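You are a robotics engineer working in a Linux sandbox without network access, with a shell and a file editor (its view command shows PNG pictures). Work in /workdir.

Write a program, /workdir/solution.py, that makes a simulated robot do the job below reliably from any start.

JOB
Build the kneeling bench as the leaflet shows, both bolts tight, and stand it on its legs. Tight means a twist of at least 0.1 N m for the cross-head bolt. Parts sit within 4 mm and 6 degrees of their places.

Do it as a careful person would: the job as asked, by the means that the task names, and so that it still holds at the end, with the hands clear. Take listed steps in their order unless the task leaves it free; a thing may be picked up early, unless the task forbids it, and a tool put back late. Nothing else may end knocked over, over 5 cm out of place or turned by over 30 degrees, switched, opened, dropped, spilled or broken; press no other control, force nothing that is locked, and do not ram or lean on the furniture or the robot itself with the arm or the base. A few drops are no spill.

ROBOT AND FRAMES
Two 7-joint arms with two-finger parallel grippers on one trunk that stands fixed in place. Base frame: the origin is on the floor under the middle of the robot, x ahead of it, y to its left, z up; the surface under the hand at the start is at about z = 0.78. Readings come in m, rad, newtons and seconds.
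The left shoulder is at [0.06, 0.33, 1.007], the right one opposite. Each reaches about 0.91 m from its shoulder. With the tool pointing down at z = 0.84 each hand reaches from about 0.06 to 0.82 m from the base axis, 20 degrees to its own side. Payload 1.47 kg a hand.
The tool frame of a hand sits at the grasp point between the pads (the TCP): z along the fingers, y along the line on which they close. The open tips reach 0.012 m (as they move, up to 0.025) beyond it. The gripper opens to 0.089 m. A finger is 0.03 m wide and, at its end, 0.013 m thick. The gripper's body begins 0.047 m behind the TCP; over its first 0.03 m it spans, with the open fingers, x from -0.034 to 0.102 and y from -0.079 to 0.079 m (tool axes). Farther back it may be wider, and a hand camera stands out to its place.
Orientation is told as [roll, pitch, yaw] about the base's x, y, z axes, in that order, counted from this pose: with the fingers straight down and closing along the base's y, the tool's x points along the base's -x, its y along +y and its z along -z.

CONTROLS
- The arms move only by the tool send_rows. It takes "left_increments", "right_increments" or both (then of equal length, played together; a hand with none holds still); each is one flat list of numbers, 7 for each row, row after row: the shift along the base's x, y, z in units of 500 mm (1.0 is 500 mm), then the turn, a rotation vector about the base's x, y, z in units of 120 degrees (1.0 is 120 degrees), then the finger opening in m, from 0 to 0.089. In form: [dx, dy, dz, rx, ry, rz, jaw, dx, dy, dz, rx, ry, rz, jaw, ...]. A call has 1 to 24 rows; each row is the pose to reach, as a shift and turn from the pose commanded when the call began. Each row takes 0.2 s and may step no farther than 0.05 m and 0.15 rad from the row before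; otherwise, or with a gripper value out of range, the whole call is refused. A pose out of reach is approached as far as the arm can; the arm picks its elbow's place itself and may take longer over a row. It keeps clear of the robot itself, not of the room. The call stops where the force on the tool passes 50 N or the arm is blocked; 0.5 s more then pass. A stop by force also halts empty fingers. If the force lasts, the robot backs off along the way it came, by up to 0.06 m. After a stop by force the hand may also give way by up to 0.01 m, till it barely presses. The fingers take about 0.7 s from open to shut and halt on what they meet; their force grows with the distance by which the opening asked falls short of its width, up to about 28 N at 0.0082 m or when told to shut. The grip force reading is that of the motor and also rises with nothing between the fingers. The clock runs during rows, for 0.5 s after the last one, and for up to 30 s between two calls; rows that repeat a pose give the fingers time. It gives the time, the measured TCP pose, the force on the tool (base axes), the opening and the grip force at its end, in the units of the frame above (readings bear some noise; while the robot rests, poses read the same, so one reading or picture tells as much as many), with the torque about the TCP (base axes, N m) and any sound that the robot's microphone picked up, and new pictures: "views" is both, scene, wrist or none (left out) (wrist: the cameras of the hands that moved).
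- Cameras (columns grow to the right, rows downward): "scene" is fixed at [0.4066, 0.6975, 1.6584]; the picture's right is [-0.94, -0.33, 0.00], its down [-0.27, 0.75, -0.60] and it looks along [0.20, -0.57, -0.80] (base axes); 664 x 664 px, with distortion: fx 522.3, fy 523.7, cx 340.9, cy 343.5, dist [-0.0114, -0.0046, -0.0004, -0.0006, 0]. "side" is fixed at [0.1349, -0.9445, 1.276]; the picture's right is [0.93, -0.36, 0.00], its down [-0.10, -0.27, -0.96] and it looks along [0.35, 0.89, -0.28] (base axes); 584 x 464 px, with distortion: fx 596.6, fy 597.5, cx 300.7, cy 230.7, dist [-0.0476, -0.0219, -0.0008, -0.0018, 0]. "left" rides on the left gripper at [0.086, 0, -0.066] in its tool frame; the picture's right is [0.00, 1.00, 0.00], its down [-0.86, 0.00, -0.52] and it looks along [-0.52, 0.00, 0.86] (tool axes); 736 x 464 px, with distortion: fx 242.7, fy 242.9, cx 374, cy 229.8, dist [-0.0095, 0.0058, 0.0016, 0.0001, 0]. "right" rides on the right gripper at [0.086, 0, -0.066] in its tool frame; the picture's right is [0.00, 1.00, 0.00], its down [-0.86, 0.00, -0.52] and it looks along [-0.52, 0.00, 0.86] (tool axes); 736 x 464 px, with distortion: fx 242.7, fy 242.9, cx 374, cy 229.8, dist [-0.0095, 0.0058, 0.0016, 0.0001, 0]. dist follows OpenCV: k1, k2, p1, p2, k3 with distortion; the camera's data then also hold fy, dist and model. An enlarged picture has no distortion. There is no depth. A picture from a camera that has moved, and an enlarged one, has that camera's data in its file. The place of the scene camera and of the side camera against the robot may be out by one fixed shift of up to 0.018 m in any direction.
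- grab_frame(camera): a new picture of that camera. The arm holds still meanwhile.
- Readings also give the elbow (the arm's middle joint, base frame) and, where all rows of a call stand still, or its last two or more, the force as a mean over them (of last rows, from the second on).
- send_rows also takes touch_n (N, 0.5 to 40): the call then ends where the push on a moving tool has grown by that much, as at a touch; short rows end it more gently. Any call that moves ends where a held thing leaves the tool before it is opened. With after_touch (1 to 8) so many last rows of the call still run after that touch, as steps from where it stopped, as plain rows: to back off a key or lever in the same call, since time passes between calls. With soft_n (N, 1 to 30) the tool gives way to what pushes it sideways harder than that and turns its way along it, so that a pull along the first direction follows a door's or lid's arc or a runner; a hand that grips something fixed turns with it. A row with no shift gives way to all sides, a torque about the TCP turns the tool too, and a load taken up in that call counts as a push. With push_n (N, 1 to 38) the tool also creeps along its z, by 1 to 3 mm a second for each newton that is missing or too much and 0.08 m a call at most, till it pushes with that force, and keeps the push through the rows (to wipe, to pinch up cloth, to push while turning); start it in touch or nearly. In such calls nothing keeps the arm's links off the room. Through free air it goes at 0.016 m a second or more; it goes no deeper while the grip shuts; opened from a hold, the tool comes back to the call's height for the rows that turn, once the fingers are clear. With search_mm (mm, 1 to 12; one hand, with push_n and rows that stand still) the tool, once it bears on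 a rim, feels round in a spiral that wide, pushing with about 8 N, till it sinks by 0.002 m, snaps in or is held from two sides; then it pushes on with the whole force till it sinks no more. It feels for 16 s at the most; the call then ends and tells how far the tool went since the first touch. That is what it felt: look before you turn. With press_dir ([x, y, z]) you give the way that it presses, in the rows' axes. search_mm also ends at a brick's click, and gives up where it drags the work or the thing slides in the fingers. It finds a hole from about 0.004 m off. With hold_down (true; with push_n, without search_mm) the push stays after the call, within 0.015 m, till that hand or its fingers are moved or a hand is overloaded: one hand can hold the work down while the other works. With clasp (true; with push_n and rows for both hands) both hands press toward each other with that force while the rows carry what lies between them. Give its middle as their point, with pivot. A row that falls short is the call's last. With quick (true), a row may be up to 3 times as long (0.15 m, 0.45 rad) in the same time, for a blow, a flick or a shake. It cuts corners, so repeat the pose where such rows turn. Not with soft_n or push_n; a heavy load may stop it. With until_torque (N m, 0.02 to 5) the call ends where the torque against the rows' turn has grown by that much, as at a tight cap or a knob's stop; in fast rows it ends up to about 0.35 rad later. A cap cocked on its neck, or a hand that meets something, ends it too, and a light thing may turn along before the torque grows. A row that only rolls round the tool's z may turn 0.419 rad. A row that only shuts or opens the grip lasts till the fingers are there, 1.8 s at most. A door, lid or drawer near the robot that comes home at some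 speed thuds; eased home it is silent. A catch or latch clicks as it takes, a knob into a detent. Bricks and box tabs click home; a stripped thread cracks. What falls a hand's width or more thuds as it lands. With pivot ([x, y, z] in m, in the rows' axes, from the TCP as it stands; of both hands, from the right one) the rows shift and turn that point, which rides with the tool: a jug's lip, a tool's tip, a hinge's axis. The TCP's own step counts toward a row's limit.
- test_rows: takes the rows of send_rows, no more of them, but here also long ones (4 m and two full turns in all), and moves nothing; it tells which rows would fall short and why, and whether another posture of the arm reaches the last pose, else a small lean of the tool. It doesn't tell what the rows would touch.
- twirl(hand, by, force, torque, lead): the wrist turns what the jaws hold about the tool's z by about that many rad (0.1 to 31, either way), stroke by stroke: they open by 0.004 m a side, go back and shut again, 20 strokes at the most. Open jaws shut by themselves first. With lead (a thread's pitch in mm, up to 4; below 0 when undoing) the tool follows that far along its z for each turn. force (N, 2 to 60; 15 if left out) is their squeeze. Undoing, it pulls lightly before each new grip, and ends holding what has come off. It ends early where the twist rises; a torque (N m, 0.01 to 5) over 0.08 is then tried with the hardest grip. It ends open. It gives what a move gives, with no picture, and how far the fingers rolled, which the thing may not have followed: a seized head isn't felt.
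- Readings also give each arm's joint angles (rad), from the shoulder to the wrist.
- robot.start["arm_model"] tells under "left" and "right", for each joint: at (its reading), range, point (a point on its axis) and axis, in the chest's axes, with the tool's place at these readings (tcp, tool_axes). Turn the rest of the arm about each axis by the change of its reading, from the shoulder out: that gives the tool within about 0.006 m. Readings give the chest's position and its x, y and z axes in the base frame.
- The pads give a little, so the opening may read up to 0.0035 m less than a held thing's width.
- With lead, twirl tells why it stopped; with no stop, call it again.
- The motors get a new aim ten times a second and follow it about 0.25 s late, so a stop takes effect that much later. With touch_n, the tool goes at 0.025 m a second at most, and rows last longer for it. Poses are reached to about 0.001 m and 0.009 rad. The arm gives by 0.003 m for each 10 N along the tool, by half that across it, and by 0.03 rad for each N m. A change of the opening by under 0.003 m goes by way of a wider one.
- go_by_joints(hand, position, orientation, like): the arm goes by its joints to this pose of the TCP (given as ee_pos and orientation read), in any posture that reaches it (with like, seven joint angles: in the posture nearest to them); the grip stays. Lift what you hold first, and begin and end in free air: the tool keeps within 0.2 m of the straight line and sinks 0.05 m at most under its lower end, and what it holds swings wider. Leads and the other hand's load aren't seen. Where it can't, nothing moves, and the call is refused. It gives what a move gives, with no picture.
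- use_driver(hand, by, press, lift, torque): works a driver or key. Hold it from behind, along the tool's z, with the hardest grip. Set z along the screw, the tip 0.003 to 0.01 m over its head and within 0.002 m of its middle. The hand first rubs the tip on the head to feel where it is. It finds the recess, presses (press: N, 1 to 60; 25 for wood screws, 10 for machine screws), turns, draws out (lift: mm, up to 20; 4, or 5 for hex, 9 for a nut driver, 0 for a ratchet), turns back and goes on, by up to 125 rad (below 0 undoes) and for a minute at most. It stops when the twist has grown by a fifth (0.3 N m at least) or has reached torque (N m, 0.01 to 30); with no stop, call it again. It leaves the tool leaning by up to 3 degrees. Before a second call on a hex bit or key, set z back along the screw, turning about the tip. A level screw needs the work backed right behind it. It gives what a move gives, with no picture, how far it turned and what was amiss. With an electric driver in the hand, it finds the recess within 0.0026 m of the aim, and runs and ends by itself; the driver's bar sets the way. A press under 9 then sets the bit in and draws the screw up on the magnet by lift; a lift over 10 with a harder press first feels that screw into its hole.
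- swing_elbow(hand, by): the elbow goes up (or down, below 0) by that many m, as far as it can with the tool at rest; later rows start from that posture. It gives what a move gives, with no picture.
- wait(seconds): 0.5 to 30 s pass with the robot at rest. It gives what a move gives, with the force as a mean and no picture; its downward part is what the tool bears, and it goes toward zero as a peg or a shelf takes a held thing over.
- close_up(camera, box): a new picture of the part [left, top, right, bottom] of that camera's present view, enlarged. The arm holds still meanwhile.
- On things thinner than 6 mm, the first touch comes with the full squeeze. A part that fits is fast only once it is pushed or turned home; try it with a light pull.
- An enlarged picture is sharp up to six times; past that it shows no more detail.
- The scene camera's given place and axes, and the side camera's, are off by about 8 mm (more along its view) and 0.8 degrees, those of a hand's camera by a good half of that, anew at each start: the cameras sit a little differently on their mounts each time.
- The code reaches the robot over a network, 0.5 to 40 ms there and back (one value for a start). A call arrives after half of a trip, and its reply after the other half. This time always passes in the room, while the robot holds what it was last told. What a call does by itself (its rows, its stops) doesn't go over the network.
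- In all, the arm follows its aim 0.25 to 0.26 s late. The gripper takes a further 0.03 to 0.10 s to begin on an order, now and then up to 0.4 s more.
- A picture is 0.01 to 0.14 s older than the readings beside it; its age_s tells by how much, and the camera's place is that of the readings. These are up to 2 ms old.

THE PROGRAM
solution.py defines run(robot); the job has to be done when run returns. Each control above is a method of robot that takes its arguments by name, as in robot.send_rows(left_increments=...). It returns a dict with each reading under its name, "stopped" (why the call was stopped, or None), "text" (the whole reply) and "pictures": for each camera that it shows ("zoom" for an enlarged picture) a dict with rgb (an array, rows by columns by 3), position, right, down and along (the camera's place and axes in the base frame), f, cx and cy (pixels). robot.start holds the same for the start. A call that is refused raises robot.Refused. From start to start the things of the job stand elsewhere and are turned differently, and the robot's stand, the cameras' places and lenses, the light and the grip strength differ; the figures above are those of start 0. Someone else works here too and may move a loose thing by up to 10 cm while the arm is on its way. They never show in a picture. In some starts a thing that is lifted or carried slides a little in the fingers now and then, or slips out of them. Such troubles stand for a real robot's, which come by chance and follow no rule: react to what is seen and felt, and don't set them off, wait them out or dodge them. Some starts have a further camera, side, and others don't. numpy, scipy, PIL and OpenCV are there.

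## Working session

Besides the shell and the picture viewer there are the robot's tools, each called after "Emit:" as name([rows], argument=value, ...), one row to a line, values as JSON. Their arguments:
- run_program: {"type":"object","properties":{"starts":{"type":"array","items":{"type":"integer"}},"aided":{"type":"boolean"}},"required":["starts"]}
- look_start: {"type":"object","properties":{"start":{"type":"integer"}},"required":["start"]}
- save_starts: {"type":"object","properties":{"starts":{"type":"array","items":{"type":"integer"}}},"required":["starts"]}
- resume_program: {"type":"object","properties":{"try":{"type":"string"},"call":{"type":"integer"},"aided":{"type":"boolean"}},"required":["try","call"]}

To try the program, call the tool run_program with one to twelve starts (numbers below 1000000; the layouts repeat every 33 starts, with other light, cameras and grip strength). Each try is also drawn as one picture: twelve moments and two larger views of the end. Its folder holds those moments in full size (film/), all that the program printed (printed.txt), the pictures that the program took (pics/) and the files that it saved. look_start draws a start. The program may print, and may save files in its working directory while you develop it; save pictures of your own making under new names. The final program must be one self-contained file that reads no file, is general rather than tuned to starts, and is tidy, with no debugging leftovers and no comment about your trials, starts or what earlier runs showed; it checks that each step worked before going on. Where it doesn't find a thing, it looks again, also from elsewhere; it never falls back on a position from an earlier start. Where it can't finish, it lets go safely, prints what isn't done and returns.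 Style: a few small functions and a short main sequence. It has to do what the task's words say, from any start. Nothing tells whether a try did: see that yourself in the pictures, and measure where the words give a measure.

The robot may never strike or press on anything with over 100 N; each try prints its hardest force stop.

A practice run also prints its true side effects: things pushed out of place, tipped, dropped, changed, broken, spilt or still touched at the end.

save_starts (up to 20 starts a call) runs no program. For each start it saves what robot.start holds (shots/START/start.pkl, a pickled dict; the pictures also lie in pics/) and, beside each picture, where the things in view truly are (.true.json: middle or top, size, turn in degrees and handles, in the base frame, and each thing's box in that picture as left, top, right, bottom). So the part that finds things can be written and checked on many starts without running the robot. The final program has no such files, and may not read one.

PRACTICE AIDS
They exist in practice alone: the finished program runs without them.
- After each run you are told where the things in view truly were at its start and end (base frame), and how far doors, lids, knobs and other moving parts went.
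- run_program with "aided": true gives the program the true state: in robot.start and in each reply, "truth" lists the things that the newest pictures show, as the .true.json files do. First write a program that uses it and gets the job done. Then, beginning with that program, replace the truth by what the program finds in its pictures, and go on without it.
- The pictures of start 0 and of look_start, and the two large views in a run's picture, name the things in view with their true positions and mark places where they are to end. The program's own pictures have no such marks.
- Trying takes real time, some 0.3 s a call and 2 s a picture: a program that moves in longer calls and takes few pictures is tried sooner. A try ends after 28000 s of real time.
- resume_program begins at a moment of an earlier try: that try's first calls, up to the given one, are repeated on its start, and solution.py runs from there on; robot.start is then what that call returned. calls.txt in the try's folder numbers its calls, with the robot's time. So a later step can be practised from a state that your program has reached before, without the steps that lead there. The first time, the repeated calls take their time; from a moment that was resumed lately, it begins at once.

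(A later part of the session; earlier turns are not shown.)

```bash
cd /workdir && cat src/f_sight.py src/h_main.py
```

```text
# ---------------------------------------------------------------- finding things

CELL = 0.0002


def ring_mean(image, outer, inner=0.0):
    """For each cell of a patch, the mean over a ring round it."""
    n = int(outer / CELL) + 2
    r = np.hypot(*np.mgrid[-n:n + 1, -n:n + 1])
    weights = np.clip(outer / CELL - r + 0.5, 0, 1) * (np.clip(r - inner / CELL + 0.5, 0, 1) if inner else 1)
    return cv2.filter2D(image, -1, (weights / weights.sum()).astype(np.float32))


def peak(score, near, reach):
    """The point within reach, to a fraction of a cell, at which a patch round a point is greatest; and that value."""
    rim = len(score) // 2 - round(reach / CELL)
    i, j = np.add(np.unravel_index(np.argmax(score[rim:-rim, rim:-rim]), np.array(score.shape) - 2 * rim), rim)
    fine = [0.5 * (a - c) / min(a - 2 * b + c, -1e-9) for a, b, c in (score[i - 1:i + 2, j], score[i, j - 1:j + 2])]
    return near + [*((np.array([i, j]) + np.clip(fine, -1, 1) - len(score) // 2) * CELL), 0], score[i, j]


def patch(view, near, reach):
    """The colours on a level grid round a point."""
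    colours = view.sample(view.rgb.astype(np.float32), grid(flat(near), reach + 0.009, CELL))
    return np.where(np.isnan(colours), np.median(view.rgb, axis=(0, 1)).astype(np.float32), colours)


def find_insert(view, near, reach):
    """A brass ring round a dark hole, within reach of a point; gives the point and the match."""
    red, green, blue = patch(view, near, reach).transpose(2, 0, 1)
    light, yellow = np.log(red + green + blue + 30), (green - blue) / (red + 20)
    ring = ring_mean(yellow, 0.0064, 0.0048) - ring_mean(yellow, 0.0080, 0.0064)
    dark = ring_mean(light, 0.0062, 0.0042) - ring_mean(light, 0.0027)
    return peak(ring * np.clip(dark, 0, 0.6) / 0.6, near, reach)


def find_head(view, near):
    """The bright steel rim of a bolt's head close to a point; gives the point and the match."""
    steel = np.log(patch(view, near, 0.012) + 6) @ np.float32([-1, 0, 2])
    return peak(ring_mean(steel, 0.0051, 0.0036) - ring_mean(steel, 0.0067, 0.0051), near, 0.012)


def find_hole(view, near):
    """The dark hole in the tool block close to a point; gives the point and the match."""
    light = np.log(patch(view, near, 0.02).sum(2) + 30)
    return peak(ring_mean(light, 0.0075, 0.005) - ring_mean(light, 0.004), near, 0.02)


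def agreed(views, finder, near, least):
    """Where several views agree on a feature, close to a point and at its height."""
    points = [point for view in views for point, match in [finder(view, near)] if match > least]
    if len(points) < 2 or np.ptp(points, axis=0).max() > 0.006:
        raise Trouble("the place for the driver's tip is not to be seen")
    return np.mean(points, axis=0)


def keeps_its_turn(hand):
    """Whether a hand has a load and sees the table as it is, so that it need not swing the load to look."""
    return hand.held is not None and (hand.pose @ hand.mount).z[2] < -0.6


def look_down(rig, point):
    """A wide and an enlarged picture of the table round a point, by the hand that has a load or else the nearer one."""
    hand = min(rig.hands, key=lambda hand: length(point - hand.shoulder) - bool(hand.held))
    tool = tool_down(at_height(point, 1.15), heading(point - hand.shoulder), 0.54)
    if keeps_its_turn(hand):
        tool = Pose(at_height(point, 1.19), hand.pose.R)
    tool = hand.drawn_in(tool + -0.04 * at_height(tool.x, 0), 0.03)
    if strain(hand, [tool], hand.jaw, hand.obstacles(hand)) < np.inf:
        travel(hand, tool)
    return [hand.look(), hand.look(at_height(point, TABLE) + 0.04 * unit(at_height(hand.pose.x, 0)), 0.2)]


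def find(rig, views, part, area, half, how=search):
    """Search an area for a part, with more pictures from other places for as long as it does not show."""
    for spot in ((0, 0), (0.5, 0.3), (-0.5, 0.3), (0.4, -0.4), (-0.4, -0.4), None):
        if how(rig, views, part, area, half):
            return
        if spot:
            views += look_down(rig, area @ [*np.multiply(spot, half), 0])
    raise Trouble(f"the {part.kind.name} is not to be seen")


def see_inserts(hand, reach):
    """The view, the place on the seat and the point in the room of each insert that the hand sees."""
    seat, seen = hand.rig.seat, []
    for insert in INSERTS:
        view = hand.look(seat.pose @ insert, 0.025)
        point, match = find_insert(view, seat.pose @ insert, reach)
        blockers = np.concatenate([part.boxes for part in hand.rig.parts if part is not seat])
        if match > 0.03 and view.shows(point + 0.008 * np.array([X, -X, Y, -Y]), blockers).all():
            seen.append((view, insert, point))
    return seen


def calibrate(hand):
    """Find how the hand's camera sits on its mount, and the seat, from several views of the two inserts."""
    seat, seen = hand.rig.seat, []

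    def errors(x):
        pose = flat([x[6], x[7], SEAT_TOP + x[9]], x[8])
        for view, _, _ in seen:
            view.adjust(x[:6])
        misses = [1000 * (view.pixels(pose @ insert) - pixel) / view.f for view, insert, pixel in seen]
        return np.r_[np.ravel(misses), 1500 * x[9], 100 * x[:3], 70 * x[3:6]]

    for along, height, yaw in ((0.15, 0.27, 0), (-0.15, 0.27, 0), (0, 0.25, -1.3 * hand.sign),
                               (0, 0.05, -1.35), (0, 0.05, 1.35)):
        pose = tool_down(seat.pose @ [along * hand.sign, 0, height], heading(-seat.pose.y) + yaw)
        if height < 0.1 and strain(hand, [pose], OPEN, hand.rig.boxes()) == np.inf:
            continue
        travel(hand, hand.drawn_in(pose))
        seen += [(view, insert, view.pixels(point)) for view, insert, point in see_inserts(hand, 0.022)]
        if len(seen) < 2:
            raise Trouble("the seat's inserts are not to be seen")
        start = np.r_[hand.fix, seat.pose.p[:2], heading(seat.pose.x), 0]
        result = least_squares(errors, start, x_scale=0.001, loss="soft_l1", f_scale=2.0)
        hand.fix = result.x[:6]
        seat.put(flat([*result.x[6:8], SEAT_TOP], result.x[8]))


def find_seat(rig):
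    views = [hand.look() for hand in rig.hands]
    for hand in rig.hands:
        hand.move(hand.drawn_in(hand.pose.at_height(max(hand.pose.p[2], 1.1))))
    seat = Part(SEAT, rig.front)
    find(rig, views, seat, rig.front, (0.45, 0.25))
    rig.parts.append(seat)
    rig.front = seat.pose
    for hand in rig.hands[::-1]:
        calibrate(hand)


def survey(rig):
    """Find all the other things, which stand behind and beside the seat."""
    spots = ((0.38, 0.0), (0.28, -0.2), (0.14, -0.2), (0.03, -0.12), (-0.16, -0.15))
    views = [view for spot in spots for view in look_down(rig, rig.front @ [*spot, 0])]
    for kind, height in ((MAT, TABLE), (POWER_DRIVER, DRIVER_TIP), (DRIVER, DRIVER_TIP), (LEG, LEG_FOOT), (LEG, LEG_FOOT),
                         (BAR, TABLE + 0.009), (BOLT, TABLE + 0.039), (BOLT, TABLE + 0.039)):
        part = Part(kind, flat(UP * height))
        find(rig, views, part, rig.front @ Pose([0.1, -0.2, 0]), (0.45, 0.32))
        rig.parts.append(part)
    left, right = sorted((leg.pose.p for leg in rig.all(LEG)), key=lambda point: -point @ rig.front.x)
    driver, beside = rig.one(DRIVER), rig.one(POWER_DRIVER).pose.p
    rig.parts += [Part(HOLDER, flat(at_height(left + 0.06 * unit(right - left), TABLE), heading(right - left))),
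                  Part(TOOL_BLOCK, flat(at_height((driver.pose.p + beside) / 2, TABLE), heading(beside - driver.pose.p))),
                  Part(SHAFT, driver.pose)]
    rig.one(SHAFT).put(driver.pose, driver)
    rig.driver_home = driver.pose


# ---------------------------------------------------------------- keeping track of things

def belongs(rig, part):
    """Whether a part is where the leaflet puts it on the seat; for the bar, at least through one leg."""
    local = rig.seat.pose.inv @ part.pose
    if part.kind is LEG:
        foot = np.array([LEG.lead, np.negative(LEG.lead)])
        return any(length(local @ foot - foot - slot).max() < 0.007 for slot in SLOTS) and local.z[2] > 0.98
    if part.kind is BAR and abs(local.x[0]) > 0.98:
        to_legs = (SLOTS[:, 0] - local.p[0]) / local.x[0]
        return any(abs(far) < 0.19 and length((local @ (far * X) - UP * MORTISE)[1:]) < 0.009 for far in to_legs)
    return part.kind is BOLT and length(local.p - INSERTS - UP * 0.035).min() < 0.007 and local.z[2] > 0.95


def find_in_bench(rig, views, part, reach, least):
    """Try the poses that a part can keep in the bench, within reach of its last place; true if it is in one."""
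    seat, before = rig.seat, part.pose
    nests = [seat.pose @ nest for nest in part.kind.nests if length(seat.pose @ nest.p - before.p) < reach]
    if not nests or (part.kind is BOLT and part.fitted):
        nests = [before]
    play = np.r_[shifts(seat.pose.x * (0.007 if part.kind is BAR else 0.002), seat.pose.y * 0.002), turns(UP * 0.015)]
    match, number = likeliest(rig, views, part, [(nest, play, 0) for nest in nests])
    if match < least:
        part.put(before, part.carrier)
    else:
        part.put(nests[number] if part.kind is LEG else part.pose)
        part.put(part.pose, seat if belongs(rig, part) else None)
    return match >= least


def locate(rig, part, views=()):
    """Find a part that has left its place, however it has come to rest nearby."""
    part.lost, area = True, flat(part.middle, heading(rig.front.x))
    views = [*views, *(view for side in (0.07, -0.07) for view in look_down(rig, area @ (side * X)))]
    if not (part.kind.nests and find_in_bench(rig, views, part, 0.1, SURE + 0.08)):
        find(rig, views, part, area, 0.2, search_fallen)
        part.put(part.pose, rig.seat if belongs(rig, part) else None)
    part.lost = False


def sight(hand, part):
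    """Check the place of a part from above its grip."""
    views = [hand.look(), hand.look(corners_of(part.boxes), 0.02)]
    spin = 0 if part.kind.turns > 4 and part.pose.z[2] > 0.9 else min(0.2, 0.014 / part.size)
    if refit(hand.rig, views, part, level_motions(0.012, spin), 10) < SURE:
        locate(hand.rig, part, views)


def sight_held(hand):
    """See whether the held part has slid down or turned between the pads."""
    part, tool = hand.held, hand.pose
    (across, down, pitch), before, pads, up = part.kind.slip, part.pose, tool @ (0.012 * UP), way_up(tool)
    views = [hand.look(), hand.look(before @ [part.kind.lead, np.multiply(part.kind.lead, (1, -1, 1))], 0.04)]
    play = np.r_[shifts(tool.y * 0.002), turns(tool.x * 0.015, tool.z * 0.015)]
    step = min(pitch, 0.007 / length(before @ part.kind.lead - pads))
    slips = np.r_[shifts(up * down, cross(tool.y, up) * across), turns(tool.y * step), play / 3]
    doubt = 0.09 if part.kind is LEG or part.kind is BOLT else 0.02  # these two show little of their pitch
    starts = [(before, play, 0), (before, np.r_[slips[:1], play / 2], 0.03)]
    starts += [(before.turned(tool.y * k * step, pads), slips, doubt) for k in range(-int(pitch / step), int(pitch / step) + 1)]
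    match, slid = likeliest(hand.rig, views, part, starts, pads)
    motion = part.pose @ before.inv if slid else Pose()
    shift, swing = motion @ pads - pads, turn_vector(motion.R) @ tool.y
    part.put(before.turned(tool.y * swing, pads) + (shift - (shift @ tool.y) * tool.y), hand)
    if match < 0.38:
        part.lost = True
        raise Trouble(f"the {part.kind.name} has turned in the fingers")


def seat_stays(hand):
    """Whether the seat still looks best where it is thought to be."""
    rig, views = hand.rig, [hand.look()]
    here, near = (fit(rig, views, [rig.seat] + rig.fitted(LEG), level_motions(reach, 5 * reach), rig.seat.middle)[1]
                  for reach in (0.001, 0.012))
    return here > max(near - 0.04, SURE - 0.05)


def sight_seat(hand, views):
    """Check the seat's place by its outline and, where they show, by its inserts."""
    rig, seat = hand.rig, hand.rig.seat
    motion, match, _ = fit(rig, views, [seat] + rig.fitted(LEG), level_motions(0.01, 0.05), seat.middle, 10)
    if match < SURE:
        return locate(rig, seat, views)
    seat.put(motion @ seat.pose)
    seen = see_inserts(hand, 0.005)
    if len(seen) == 2:
        seat.put(flat(at_height((seen[0][2] + seen[1][2]) / 2, SEAT_TOP), heading(seen[1][2] - seen[0][2])))
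    elif seen:
        seat.put(seat.pose + (seen[0][2] - seat.pose @ seen[0][1]))


def inspect(hand, kind=None):
    """Look the work over from above: where the seat is, and whether the parts of a kind sit as they should."""
    rig, seat = hand.rig, hand.rig.seat
    for _ in range(3):
        before = seat.pose
        tool = tool_down(before @ [0.02 * hand.sign, 0.03, 0.27], heading(-before.y), 0.25)
        travel(hand, hand.drawn_in(Pose(tool.p + UP * 0.07, hand.pose.R) if keeps_its_turn(hand) else tool))
        views = [hand.look(), hand.look(before @ (INSERTS + UP * 0.03), 0.03)]
        sight_seat(hand, views)
        if seat.pose.near(before, 0.012):
            break
    for part in rig.fitted(kind):
        if not find_in_bench(rig, views, part, 0.04, SURE):
            locate(rig, part, views)


def sight_tip(hand, target):
    """Find the held driver's shiny tip against three different grounds; gives the pictures of a target taken on the way."""
    rig, driver, tool, views, of_target = hand.rig, hand.held, hand.pose, [], []
    for side in (-0.038, 0.038, 0):
        hand.move(hand.drawn_in(tool + (side * tool.y - 0.012 * at_height(tool.x, 0)), 0.002))
        views.append(hand.look(driver.pose @ [0.02 * UP, -0.01 * UP], 0.03))
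        of_target.append(hand.look(target, 0.035))
    riding = [copy.copy(views[-1]) for _ in views]
    for rider, view in zip(riding, views):
        rider.colours = view.colours
    motion, match, _ = fit(rig, riding, rig.all(SHAFT), turns(tool.y * 0.05, tool.x * 0.02), hand.pose.p)
    if match > SURE:
        driver.put(motion @ driver.pose, hand)
    return of_target


# ---------------------------------------------------------------- the job

def get_ready(rig):
    if rig.driver_home is None:
        del rig.parts[1:]
        find_seat(rig)
        survey(rig)


def back_away(hand, keep=True):
    """Get a hand clear of the work; a part that it cannot keep is set down, and is then to be looked for."""
    rig, part = hand.rig, hand.held
    gripped = part and hand.opening > 0.004
    if gripped and keep and not part.lost and part.kind is not SEAT and not (part.kind is BAR and belongs(rig, part)):
        return
    if part:
        if gripped:
            hand.shift(-UP * 0.12, 0.025, touch_n=3)
        part.put(part.pose)
        part.lost = True
    if part or hand.pose.p[2] < TRAVEL:
        hand.grip(max(hand.jaw, hand.wide))
        with contextlib.suppress(Trouble):
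            hand.move(hand.drawn_in(hand.pose @ Pose(-0.06 * UP), 0.005), 0.025, touch_n=10)


def recover(rig):
    """After a mishap: get the hands clear, and see anew where things are."""
    for hand in rig.hands:
        back_away(hand)
    if rig.driver_home is None:
        return
    for part in rig.parts:
        if part.lost:
            locate(rig, part)
    holding = [hand.held.kind for hand in rig.hands if hand.held]
    if len(rig.tight) < 2 and holding in ([], [BAR]):
        hand = min(rig.hands, key=lambda hand: length(rig.seat.middle - hand.shoulder) + bool(hand.held))
        inspect(hand, next((kind for kind in (BOLT, BAR) if rig.fitted(kind)), LEG))


def finish(rig):
    for hand in rig.hands:
        back_away(hand, keep=False)
    for hand in rig.hands:
        park(hand)


STEPS = (("finding the parts", get_ready), ("setting the legs", set_legs), ("fitting the locking bar", fit_bar),
         ("putting the bolts in", set_bolts), ("tightening the bolts", tighten), ("standing the bench up", stand_up))


def run(robot):
    rig, done = Rig(robot), 0
    for attempt in range(10):
        try:
            if attempt:
                recover(rig)
            for done, (_, step) in enumerate(STEPS):
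                step(rig)
            print("The bench is built, its bolts are tight and it stands on its legs.")
            break
        except (Trouble, robot.Refused) as trouble:
            print(f"Trouble with {STEPS[done][0]}: {trouble}")
    else:
        print("Not done:", ", ".join(name for name, _ in STEPS[done:]))
    try:
        finish(rig)
    except (Trouble, robot.Refused) as trouble:
        print(f"The hands are not back at rest: {trouble}")
```

```bash
cd /workdir && sed -n 1,290p src/g_steps.py
```

```text
# ---------------------------------------------------------------- picking up and putting in

def approach(rig, part, plan_for, rise):
    """Bring the best hand over a part, looking again until the part is where it was thought to be."""
    for _ in range(5):
        plan = plan_for()
        if plan.hand is None:
            part.lost = not part.carrier
            raise Trouble(f"no hand can get at the {part.kind.name}")
        if plan.hand is part.carrier:
            return plan
        expected, tool = plan.ways[0][0], plan.ways[0][0] @ plan.grip.pose
        part.put(expected, part.carrier)
        plan.hand.jaw = plan.grip.jaw
        travel(plan.hand, tool + way_up(tool) * rise)
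        above = plan.hand.pose
        if not part.fitted:
            sight(plan.hand, part)
        if part.pose.near(expected, 0.008) and plan.hand.pose.near(above, 0.002):
            return plan
    raise Trouble(f"the {part.kind.name} does not stay in its place")


def close_on(hand, part, grip):
    """Go down to a grip and shut the fingers, which centre the part between them."""
    goal, hand.wide = part.pose @ grip.pose, grip.jaw
    up = way_up(goal)
    hand.settle(goal + up * (up @ (hand.pose.p - goal.p)))
    if hand.move(goal + up * 0.002, 0.025, touch_n=6):
        raise Trouble(f"the fingers met something above the {part.kind.name}")
    hand.settle(goal)
    hand.grip(0)
    if not -0.004 < hand.opening - grip.width < 0.003:
        part.lost = True
        raise Trouble(f"the fingers did not close on the {part.kind.name}")
    error = goal.p - hand.pose.p
    part.put(hand.pose @ grip.pose.inv + (error - (error @ goal.y) * goal.y), hand)


def pick(rig, part, plan_for, rise, lift):
    plan = approach(rig, part, plan_for, rise)
    if part.fitted:
        raise Trouble(f"the {part.kind.name} is in the bench already")
    if not part.carrier:
        close_on(plan.hand, part, plan.grip)
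        plan.hand.shift(UP * lift, 0.05)
    sight_held(plan.hand)
    return plan


def bring(hand, place):
    """Carry the held part to a place in the seat's frame, and check both the seat and the hold once more there."""
    seat = hand.rig.seat
    travel(hand, seat.pose @ place @ hand.held.local.inv)
    if not seat_stays(hand):
        inspect(hand)
        travel(hand, seat.pose @ place @ hand.held.local.inv)
    sight_held(hand)


def insert(hand, goal, way, depth, offsets, force, firm):
    """Feel the held part into an opening that begins so deep before a goal; on the rim, try a little aside."""
    part, lead = hand.held, hand.held.kind.lead
    to_go = lambda: (goal @ lead - part.pose @ lead) @ way
    if hand.move((goal + -way * (depth + 0.003)) @ part.local.inv, 0.025, part.pose @ lead, touch_n=2 * force):
        raise Trouble(f"the {part.kind.name} met something early")
    for offset in offsets:
        before = goal + (offset - way * (depth + 0.003))
        hand.settle(before @ part.local.inv, before @ lead)
        hand.shift(way * (to_go() - depth + 0.0075), 0.015, touch_n=force)
        if to_go() < depth - 0.0045:
            hand.shift(way * (to_go() + 0.001), 0.025, touch_n=firm)
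            if to_go() < max(0.004, 0.15 * depth):
                return
        hand.shift(way * (to_go() - depth - 0.003))
    raise Trouble(f"the {part.kind.name} does not go in")


def let_go(hand, pose, carrier, retreat):
    """Open the fingers on a part that now rests in a pose, and draw them away."""
    part = hand.held
    hand.grip(hand.wide)
    part.put(pose, carrier)
    hand.shift(retreat)


def relay(rig, part, grips, spots, plan_from):
    """Set a part down on the seat, at the spot from which it can best be taken anew."""
    seat = rig.seat
    plan_to = lambda spot: choose(rig, part, grips, 0.06, upright_ways(part, seat.pose @ spot, 0.05))

    def cost(spot):
        total = crowding(rig, part, seat.pose @ spot + UP * 0.012)
        for plan in (plan_to, lambda spot: plan_from(seat.pose @ spot)):
            total += plan(spot).cost if total < np.inf else 0
        return total

    spot = min(spots, key=cost)
    plan = pick(rig, part, lambda: plan_to(spot), 0.06, 0.03)
    hand, spot = plan.hand, seat.pose.inv @ plan.ways[1][0]
    bring(hand, spot + UP * 0.025)
    hand.move((seat.pose @ spot + -UP * 0.006) @ part.local.inv, 0.025, touch_n=3)
    let_go(hand, seat.pose @ spot, None, -0.05 * hand.pose.z)


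def around(a, b, count):
    """Offsets in steps of two vectors, nearest first."""
    steps = sorted(itertools.product(range(-3, 4), repeat=2), key=lambda step: np.hypot(step[0], 1.1 * step[1]))
    return [i * a + j * b for i, j in steps[:1] + steps[:count]]


def moves(rig, kind, places, plan_for):
    """Parts of a kind with their places on the seat, one pair after the other until all are fitted."""
    for _ in range(6):
        parts = [part for part in rig.all(kind) if not part.fitted]
        free = [place for place in places if all(length(place - part.local.p) > 0.03 for part in rig.fitted(kind))]
        if not parts:
            return
        cost = {(i, j): min(plan_for(part, place).cost, 1e3) for i, part in enumerate(parts) for j, place in enumerate(free)}
        pairs = min((list(enumerate(order)) for order in itertools.permutations(range(len(free)), len(parts))),
                    key=lambda pairs: sum(map(cost.get, pairs)))
        i, j = min(pairs, key=lambda pair: (not parts[pair[0]].carrier, parts[pair[0]].pose.z[2] > 0.9, cost[pair]))
        yield parts[i], free[j]
    raise Trouble(f"a {kind.name} does not stay in its place")


# ---------------------------------------------------------------- the legs

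def corner_grip(side, yaw, lean):
    """A slanting grip over one of the leg's top corners, which also suits a leg that stands on its side."""
    tool = tool_down((0, 0.065 * side, 0.165 - 0.009 * side), yaw, -side * np.sign(yaw) * lean)
    return Grip(tool + 0.03 * tool.z, 8 * lean ** 2, 0.018, 0.04)


ACROSS = (np.pi / 2, -np.pi / 2)
LEG_GRIPS = ([pinch(UP * depth, yaw, lean, 0.018, 0.04) for yaw in ACROSS
              for depth, lean in ((0.117, 0), (0.12, 0.15), (0.124, 0.3), (0.12, -0.15), (0.124, -0.3), (0.13, 0.45))]
             + [corner_grip(side, yaw, lean) for side in (-1, 1) for yaw in ACROSS for lean in (0.65, 0.8, 0.95)])
MORTISE_GRIPS = [pinch(-0.005 * UP, yaw, way * np.pi / 4, 0.022, 0.029, -way * FINGER_HALF,
                       Pose(0.011 * UP, turn(Y * face))) for face in ACROSS for yaw in ACROSS for way in (-1, 1)]


def take_deeper(hand, plan):
    """If the held leg has slid far, stand it on the seat and move the barely opened fingers down to their grip."""
    leg = hand.held
    if (leg.pose @ plan.grip.pose).p[2] < hand.pose.p[2] - 0.012:
        hand.shift(-UP * 0.04, 0.025, touch_n=2)
        leg.put(flat(leg.pose.p, heading(leg.pose.x)))
        hand.grip(0.025)
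        close_on(hand, leg, plan.grip)
        hand.shift(UP * 0.031, 0.05)
        sight_held(hand)


def lower_leg(hand, goal):
    """Feel one corner of the tipped leg into its slot, draw it to the slot's end and let the other corner follow."""
    leg, tip = hand.held, goal.x * 0.08
    tipped = (goal + (0.005 * UP - 0.007 * goal.y)).turned(-tip, goal @ LEG.lead)
    insert(hand, tipped, -UP, 0.007, [k * 0.0006 * goal.x for k in (0, 1, -1, 0, 2, -2, 3, -3)], 3.5, 5)
    hand.shift(0.011 * goal.y, 0.015, touch_n=2.5)
    corner = leg.pose @ LEG.lead
    if not hand.move(leg.pose.turned(tip, corner) @ leg.local.inv, 0.025, corner, touch_n=3.5):
        hand.shift(UP * (goal.p[2] - leg.pose.p[2]), 0.015, touch_n=3.5)
    sight_held(hand)
    if (leg.pose @ LEG.lead)[2] > SEAT_TOP - 0.002:
        raise Trouble("the leg has slid up in the fingers instead of going into its slot")
    hand.grip(0.025)


def set_legs(rig):
    """Both legs go into their slots with the tall edge away from the robot; one that lies flat is first set on edge."""
    seat = rig.seat
    plan_for = lambda leg, slot, source=None: choose(rig, leg, LEG_GRIPS, 0.075,
                                                     upright_ways(leg, seat.pose @ Pose(slot), 0.075), source=source)
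    on_edge = [flat([x, 0, 0.065], yaw) @ Pose(R=turn(X * side)) @ Pose(-0.08 * UP)
               for x in (-0.05, 0.05) for yaw in np.arange(8) * np.pi / 4 for side in ACROSS]
    for leg, slot in moves(rig, LEG, SLOTS, plan_for):
        if plan_for(leg, slot).hand is None:
            relay(rig, leg, MORTISE_GRIPS, on_edge, lambda source: plan_for(leg, slot, source))
        plan = pick(rig, leg, lambda: plan_for(leg, slot), 0.075, 0.031)
        hand = plan.hand
        bring(hand, Pose(slot + UP * 0.042))
        take_deeper(hand, plan)
        lower_leg(hand, seat.pose @ Pose(slot))
        let_go(hand, seat.pose @ Pose(slot), seat, UP * 0.075)
        inspect(hand, LEG)


# ---------------------------------------------------------------- the locking bar

def bar_grips(offsets, sides, leans):
    grips = [pinch(np.array([offset, 0, -0.0055]), side, lean, 0.036, 0.046)
             for offset in offsets for side in sides for lean in leans]
    return [grip._replace(cost=grip.cost + 30 * abs(grip.pose.p[0] - offsets[0])) for grip in grips]


TAIL_GRIPS = bar_grips([-0.1], [np.pi], [-0.18])


def slide_bar(hand, end, along):
    """Push the held bar along its mortise, with a new start wherever it rubs."""
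    for _ in range(4):
        if not hand.move(hand.rig.seat.pose @ in_mortise(end, along) @ hand.held.local.inv, 0.025, touch_n=2.5):
            return


def leave_bar(hand, end):
    seat = hand.rig.seat
    let_go(hand, seat.pose @ bar_rests(end, -end * (seat.pose.inv @ hand.held.pose.p)[0]), seat, UP * 0.06)
    inspect(hand, BAR)


def thread_bar(hand, end, touching):
    """Feel the held bar's nose into the mortise that it is about to touch."""
    entered = hand.rig.seat.pose @ in_mortise(end, touching + 0.014)
    sight_held(hand)
    insert(hand, entered, entered.x, 0.014, around(0.003 * UP, 0.003 * entered.y, 5), 2.5, 2.5)


def start_bar(rig):
    """Push the bar through the first leg; if no hand can do that at once, lay it across the seat first."""
    seat, bar = rig.seat, rig.one(BAR)

    def plan_for(source=None):
        lanes = [[seat.pose @ in_mortise(end, along) for along in (FIRST_LEG - 0.02, THROUGH)] for end in (-1, 1)]
        return choose(rig, bar, TAIL_GRIPS, 0.06, [lane for lane in lanes if crowding(rig, bar, lane[0]) < np.inf],
                      source=source)

    if plan_for().cost > (1e3 if bar.carrier else 8):
        relay(rig, bar, bar_grips((0, -0.04, -0.08, -0.11, -0.135), (0, np.pi), (0, 0.2, -0.2, 0.35)),
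              [flat([0, y, 0.009], yaw) for y in (0.025, 0.045) for yaw in (0.85, 1.0, 1.15, np.pi / 2, -1.0)], plan_for)
    plan = pick(rig, bar, plan_for, 0.06, 0.025)
    hand, end = plan.hand, np.sign((seat.pose.inv @ plan.ways[1][0]).p[0])
    travel(hand, plan.ways[1][0] @ bar.local.inv)
    thread_bar(hand, end, FIRST_LEG)
    slide_bar(hand, end, THROUGH)
    leave_bar(hand, end)


def draw_bar(rig):
    """One stroke that brings the threaded bar nearer to its place, by a grip between the legs where there is room."""
    seat, bar = rig.seat, rig.one(BAR)
    if bar.local.p[0] * bar.local.x[0] > 0.01:
        bar.put(bar.alike(bar.pose)[1], seat)
    end = -np.sign(bar.local.x[0])
    along = -end * bar.local.p[0]
    goal = min(along + 0.118, 0.0 if along > THROUGH - 0.005 else SECOND_LEG - 0.01)
    middle = -(along + goal) / 2
    grips = bar_grips([middle + 0.026], [np.pi], [0]) + bar_grips([middle - 0.026], [0], [0])
    if along < THROUGH - 0.04:
        goal, grips = THROUGH, TAIL_GRIPS
    plan = approach(rig, bar, lambda: choose(rig, bar, grips, 0.06, [[seat.pose @ in_mortise(end, goal)]]), 0.06)
    hand = plan.hand
    close_on(hand, bar, plan.grip)
    hand.settle(seat.pose @ in_mortise(end, along) @ bar.local.inv)
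    if along < SECOND_LEG + 0.004 < goal:
        slide_bar(hand, end, SECOND_LEG - 0.008)
        thread_bar(hand, end, SECOND_LEG)
    slide_bar(hand, end, goal)
    if goal == 0 and length(bar.pose.p - seat.pose @ in_mortise(end, goal).p) < 0.004:
        hand.settle(seat.pose @ bar_rests(end, goal) @ bar.local.inv + UP * 0.0005)
    leave_bar(hand, end)


def fit_bar(rig):
    """The bar goes through both legs until its holes lie over the inserts."""
    bar = rig.one(BAR)
    for _ in range(8):
        holes = np.sort(bar.local @ BAR_HOLES, axis=0) - INSERTS
        if rig.fitted(BOLT) or (bar.fitted and np.abs(holes[:, 0]).max() < 0.0012 and np.abs(holes[:, 1]).max() < 0.002):
            return
        (draw_bar if bar.fitted else start_bar)(rig)
    raise Trouble("the bar's holes do not come over the inserts")


# ---------------------------------------------------------------- the bolts

def lying_grips(height, below, leans, width, jaw):
    """Grips for a round thing that lies flat: the fingers slant toward its tip, with one corner just below its axis."""
    return [pinch(-below * UP, yaw, way * lean, width, jaw, -way * FINGER_HALF, Pose(UP * height, turn(-Y * np.pi / 2)))
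            for lean in leans for yaw, way in ((np.pi, 1), (0, -1))]


BOLT_GRIPS = [pinch(-0.0075 * UP, 0, lean, 0.011, 0.024, -0.018 * lean) for lean in (0, 0.15, 0.3, 0.45)]
LYING_BOLT_GRIPS = lying_grips(-0.0025, 0.0037, (0.57, 0.78, 1.0), 0.011, 0.018)
DRIVER_GRIPS = [pinch(UP * 0.13, 0, lean, 0.028, 0.044, -0.028 * lean)
                for lean in (0, 0.15, 0.3, 0.45, -0.3, -0.45, -0.6, -0.7)]
LYING_DRIVER_GRIPS = [grip for height in (0.13, 0.165) for grip in lying_grips(height, 0.009, (0.3, 0.6, 0.9), 0.028, 0.038)]
```

```bash
cd /workdir && sed -n 290,548p src/g_steps.py
```

```text
LYING_DRIVER_GRIPS = [grip for height in (0.13, 0.165) for grip in lying_grips(height, 0.009, (0.3, 0.6, 0.9), 0.028, 0.038)]
TWIST = 0.2


def plan_bolt(rig, bolt, hole, source=None):
    """How to take a bolt to its hole; a slanting grip ends short, and the bolt slides down the rest of the way."""
    grips = BOLT_GRIPS if (source or bolt.pose).z[2] > 0.9 else LYING_BOLT_GRIPS
    for short in (0, 0.013, 0.018, 0.022):
        plan = choose(rig, bolt, grips, 0.05, upright_ways(bolt, rig.seat.pose @ Pose(hole + UP * short), 0.05), source=source)
        if plan.hand:
            break
    return plan


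def set_bolts(rig):
    """Both bolts go through the bar's holes onto the inserts; one that lies awkwardly is first laid on the seat."""
    seat = rig.seat
    holes = [at_height(hole, BOLT_LOOSE) for hole in rig.one(BAR).local @ BAR_HOLES]
    for bolt, hole in moves(rig, BOLT, holes, functools.partial(plan_bolt, rig)):
        if plan_bolt(rig, bolt, hole).hand is None:
            relay(rig, bolt, lying_grips(-0.0025, 0.0037, (-0.6, -0.3, 0.3), 0.011, 0.018),
                  [flat([0, 0.05, 0], yaw) @ BOLT.rests[1] for yaw in (0, np.pi / 2, np.pi)],
                  functools.partial(plan_bolt, rig, bolt, hole))
        plan = pick(rig, bolt, lambda: plan_bolt(rig, bolt, hole), 0.05, 0.03)
        hand, place = plan.hand, seat.pose.inv @ plan.ways[1][0]
        bring(hand, place.at_height(BOLT_LOOSE + 0.04))
        insert(hand, seat.pose @ place, -UP, BAR_TOP + 0.039 - place.p[2], around(0.0008 * X, 0.0008 * Y, 13), 2.5, 4)
        let_go(hand, seat.pose @ place.at_height(BOLT_LOOSE), seat, UP * 0.05)
        inspect(hand, BOLT)


def rolling(start, goal, spin, pivot):
    """Poses that roll the tool about a pivot; a tool that only rolls about itself may take longer steps."""
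    poses = glide(start, goal, 0.25, spin, pivot)
    only_rolls = all(length(a.p - b.p) < 0.0008 and length(a.z - b.z) < 0.01 for a, b in zip(poses, poses[1:]))
    return poses[::-2][::-1] if only_rolls else poses


def centre_on(hand, bolt):
    """Share the error by which the recess has drawn the tip aside between the driver's slant and the bolt's place."""
    driver, grip = hand.held, hand.pose.p
    miss, arm = at_height(driver.pose.p - bolt.pose.p, 0), driver.pose.p - grip
    driver.put(driver.pose.turned(cross(miss / 2, arm) / (arm @ arm), grip), hand)
    bolt.put(bolt.pose + miss / 2, bolt.carrier)
    return miss


def turn_driver(hand, bolt, angle, wait, press, **options):
    """Press the held driver on a bolt, giving way to its recess, and turn it clockwise."""
    start = hand.pose + centre_on(hand, bolt)
    poses = rolling(start, start.turned(-UP * angle, bolt.pose.p), -angle, bolt.pose.p)
    return hand.follow([start] * wait + poses + poses[-1:], push_n=press, press_dir=list(-UP), **options)


def draw_tight(hand, bolt):
    """Turn on in small steps until the twist is reached, then ease back so that the tip comes free; true if it was."""
    twist = lambda: (hand.read("moment") + cross(hand.pose.p - hand.held.pose.p, hand.read("force")))[2]
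    for _ in range(8):
        if twist() < TWIST:
            turn_driver(hand, bolt, 0.07, 2, 12)
    tight = twist() >= TWIST
    for _ in range(6):
        if twist() > 0.05:
            turn_driver(hand, bolt, -0.04, 2, 12)
    return tight


def has_slid(driver):
    """Whether the driver has slid so far down in the fingers that it needs a new grip."""
    return driver.carrier is not None and length(driver.local.p) > 0.171


def screw(hand, bolt, yaw):
    """Half turns with the driver, for as long as its tip stays on the bolt; true once the twist is reached."""
    driver, lowest = hand.held, SEAT_TOP + BAR_TOP + 0.0003
    for _ in range(16):
        above = flat(bolt.pose.p + UP * 0.005, yaw) @ driver.local.inv
        hand.follow(rolling(hand.pose, above, hand.spin_to(above), driver.pose.p))
        hand.settle(above, above @ driver.local.p)
        for angle, wait in ((0.8, 4), (np.pi - 0.8, 1)):
            resists = turn_driver(hand, bolt, angle, wait, 8, until_torque=0.12)
            if driver.pose.p[2] < lowest or length((driver.pose.p - bolt.pose.p)[:2]) > 0.005:
                return False
            if resists and draw_tight(hand, bolt):
                return True
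        centre_on(hand, bolt)
        head = max(min(bolt.pose.p[2] - PITCH / 2, driver.pose.p[2] + RECESS), SEAT_TOP + BOLT_TIGHT)
        bolt.put(bolt.pose.at_height(head), bolt.carrier)
        driver.put(driver.pose.at_height(min(driver.pose.p[2], head - RECESS / 2)), hand)
        if has_slid(driver):
            break
        lowest = driver.pose.p[2] - RECESS - 0.002
        hand.shift(UP * 0.009, 0.06)
    return False


def feel_tip(hand, bolt):
    """Touch the bar beside a bolt with the held driver, which tells how far down its tip is."""
    driver, spot = hand.held, hand.rig.seat.pose @ [0.7 * bolt.local.p[0], 0, BAR_TOP]
    hand.shift(spot + UP * 0.02 - driver.pose.p)
    if not hand.shift(-UP * 0.04, 0.025, touch_n=3):
        raise Trouble("the driver's tip does not meet the bar")
    driver.put(driver.pose.at_height(spot[2]), hand)
    hand.shift(UP * 0.025)
    hand.shift(bolt.pose.p + UP * 0.025 - driver.pose.p)


def drive(hand, bolt):
    """Drive a bolt until the twist is felt with its head down on the bar, or until the driver needs a new grip."""
    rig, driver, yaw = hand.rig, hand.held, heading(hand.held.pose.x)
    for offset in around(0.002 * unit(at_height(hand.pose.x, 0)), 0.0018 * hand.pose.y, 5):
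        feel_tip(hand, bolt)
        bolt.put(Pose(agreed(sight_tip(hand, bolt.pose.p), find_head, bolt.pose.p, 0.4) + offset, bolt.pose.R), bolt.carrier)
        twisted, pressing = screw(hand, bolt, yaw), hand.pose
        hand.shift(UP * (bolt.pose.p[2] + 0.02 - driver.pose.p[2]), 0.05)
        if twisted:
            feel_tip(hand, bolt)
            if -0.004 < (pressing @ driver.local.p)[2] - SEAT_TOP - BAR_TOP < 0.003:
                rig.tight.append(bolt)
        if bolt in rig.tight or has_slid(driver):
            return
        bring(hand, rig.seat.pose.inv @ flat(bolt.pose.p + UP * 0.03, yaw))
    raise Trouble("a bolt does not draw tight")


def put_driver_back(rig):
    driver = rig.one(DRIVER)
    grips = lambda: DRIVER_GRIPS if driver.pose.z[2] > 0.9 else LYING_DRIVER_GRIPS
    plan = pick(rig, driver, lambda: choose(rig, driver, grips(), 0.06, upright_ways(driver, rig.driver_home, 0.09)), 0.06, 0.04)
    hand, home = plan.hand, plan.ways[1][0]
    travel(hand, (home + UP * 0.09) @ driver.local.inv)
    sight_held(hand)
    hole = home @ (0.064 * UP)
    views = sight_tip(hand, hole)
    with contextlib.suppress(Trouble):  # a hand that leans far does not see the hole, and goes by where it took the driver
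        hole = agreed(views, find_hole, hole, 0.25)
    rig.driver_home = home = Pose(at_height(hole, DRIVER_TIP), home.R)
    insert(hand, home, -UP, 0.064, around(0.002 * X, 0.002 * Y, 13), 3.5, 5)
    let_go(hand, home, None, UP * 0.075)
    sight(hand, driver)


def tighten(rig):
    """The hand driver draws both bolts tight and goes back into its block."""
    driver = rig.one(DRIVER)
    over = lambda bolt: [[pose @ flat(yaw=-k * np.pi / 4) for k in range(5)] for pose in driver.alike(flat(bolt.pose.p))]
    at_home = lambda: not driver.carrier and length(driver.middle - rig.driver_home @ DRIVER.boxes[0][0]) < 0.015

    def plan_for():
        plan = choose(rig, driver, DRIVER_GRIPS, 0.085, *map(over, loose))
        return plan if plan.hand else choose(rig, driver, DRIVER_GRIPS, 0.085, over(loose[0]))

    for _ in range(8):
        loose = [bolt for bolt in rig.all(BOLT) if bolt not in rig.tight]
        loose.sort(key=lambda bolt: -length(bolt.pose.p - rig.driver_home.p))
        if not at_home() and not (loose and driver.carrier and not has_slid(driver) and plan_for().hand):
            put_driver_back(rig)
        elif loose:
            plan = pick(rig, driver, plan_for, 0.075, 0.085)
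            bring(plan.hand, rig.seat.pose.inv @ plan.ways[1][0] + UP * 0.03)
            drive(plan.hand, loose[0])
        else:
            return
    raise Trouble("the driver does not stay in the fingers or in its block")


# ---------------------------------------------------------------- turning the bench over

BAR_ROLL_GRIPS = [pinch(UP * 0.0035, yaw, lean, 0.036, 0.058) for yaw in (0, np.pi) for lean in (0, 0.2, -0.2)]
EDGE_ROLL_GRIPS = [pinch(-UP * depth, yaw, lean, 0.02, 0.042, frame=Pose([0, -0.08, -0.01], turn(X * np.pi / 2)))
                   ._replace(cost=3 * lean ** 2) for yaw in (0, np.pi)
                   for depth, lean in ((0.056, 0), (0.05, 0.25), (0.05, -0.25), (0.044, 0.5), (0.044, -0.5))]


def can_follow(hand, poses):
    sparse = [poses[round(k)] for k in np.linspace(0, len(poses) - 1, 24)]
    return "every row is in reach" in hand.rig.robot.test_rows(**hand.rows(sparse))["text"]


def roll_angle(seat):
    return np.arctan2(-seat.pose.y[2], seat.pose.z[2])


def ground(seat):
    """The place on the table over which the bench is centred."""
    return flat(at_height((seat.pose @ rolled(roll_angle(seat)).inv).p, TABLE), heading(seat.pose.x))


def roll_poses(seat, shift, yaw, end):
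    """The seat's poses as it rolls on to an angle, just clear of the table; the place shifts and turns early on."""
    early = np.clip(np.linspace(0, 4, 29), 0, 1)
    angles = np.interp(np.arange(29), [4 * (length(shift) > 0), 28], [roll_angle(seat), end])
    return [ground(seat) @ flat(share * shift, share * yaw) @ rolled(angle, 0.007) for share, angle in zip(early, angles)]


def roll_options(rig, end, grips, back):
    """Ways to roll the bench on to an angle that touch nothing: cost, hand, grip and where it goes."""
    bench, others = rig.riders(rig.seat), rig.boxes(rig.seat)[1:]
    for along, across, yaw in itertools.product((0, 0.04, -0.04, 0.07), (0, -0.02, -0.04, 0.02), (0, 0.15, -0.15)):
        shift = np.array([along, across, 0])
        poses = roll_poses(rig.seat, shift, yaw, end)[::4]
        free = gaps(np.concatenate([placed(bench, pose) for pose in poses[1:]]), others)
        if free.min() < 0.004:
            continue
        for hand, grip in itertools.product(rig.hands, grips):
            tool = [pose @ grip.pose for pose in poses]
            tool += [tool[0] + UP * 0.08, tool[-1] @ Pose(-UP * back)]
            reach = min(hand.spare_reach(pose) for pose in tool)
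            room = gaps(np.concatenate([hand.boxes(pose, 0.05) for pose in tool]), others)
            if reach > 0.005 and room.min() > 0.004:
                cost = grip.cost + (0.03 / reach) ** 2 + np.sum((0.01 / free) ** 2) + (hand.roll(tool[0]) / 2.3) ** 4
                yield cost + 12 * length(shift) + 100 * max(across, 0) + 5 * abs(yaw), hand, grip, shift, yaw


def way_out(hand, pose, back):
    """Poses that draw the open fingers back off the bench, and then up while they swing to point down."""
    free = pose @ Pose(-UP * back)
    return glide(pose, free, 0.05) + glide(free, hand.drawn_in(tool_down(at_height(free.p, TRAVEL), tool_yaw(free))), 0.12)


def plan_roll(rig, end, grips, back):
    """The best way to roll the bench that the arm can follow; its ways are the seat's pose and where the bench goes."""
    for hand in rig.hands:
        park(hand)
    for cost, hand, grip, shift, yaw in sorted(roll_options(rig, end, grips, back), key=first)[:80]:
        hand.jaw = grip.jaw
        tool = [pose @ grip.pose for pose in roll_poses(rig.seat, shift, yaw, end)]
        if can_follow(hand, route(hand, tool[0] + UP * 0.08) + tool + way_out(hand, tool[-1], back + 0.015)):
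            return Plan(cost, hand, grip, [[rig.seat.pose], (shift, yaw)])
    raise Trouble("no hand can turn the bench")


def roll_bench(rig, end, short, grips, back):
    """Lift the bench a little, roll it almost to its next resting angle, set it down and look at it."""
    seat = rig.seat
    _, hand, grip, (_, (shift, yaw)) = approach(rig, seat, lambda: plan_roll(rig, end - short, grips, back), 0.08)
    path, rests = roll_poses(seat, shift, yaw, end - short), ground(seat) @ flat(shift, yaw) @ rolled(end)
    close_on(hand, seat, grip)
    hand.settle(path[0] @ seat.local.inv)
    hand.follow([pose @ seat.local.inv for pose in path[1:]])
    hand.shift(-UP * 0.03, 0.02, touch_n=6)
    hand.grip(hand.wide)
    seat.put(rests)
    hand.follow(way_out(hand, hand.pose, back))
    views = look_down(rig, seat.middle)
    if refit(rig, views, seat, level_motions(0.025, 0.08), 11) < SURE:
        locate(rig, seat, views)


def stand_up(rig):
    """Two quarter turns toward the robot: by the bar onto its side, then by the seat's edge onto its legs."""
    for _ in range(5):
        if rig.seat.pose.z[2] > 0.5:
            roll_bench(rig, ON_SIDE, 0.05, BAR_ROLL_GRIPS, 0.04)
        elif rig.seat.pose.z[2] > -0.5:
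            roll_bench(rig, STANDING, 0.015, EDGE_ROLL_GRIPS, 0.065)
        else:
            return
    raise Trouble("the bench does not stay on its legs")
```

```bash
cd /workdir && export OMP_NUM_THREADS=1 && time timeout 500 python fake.py 3 19 2>&1 | tail -20
```

```text
3 ok t=452 calls=229 cpu=12 
19 ok t=426 calls=216 cpu=10 
real	0m25.318s
user	0m22.184s
sys	0m0.259s
```

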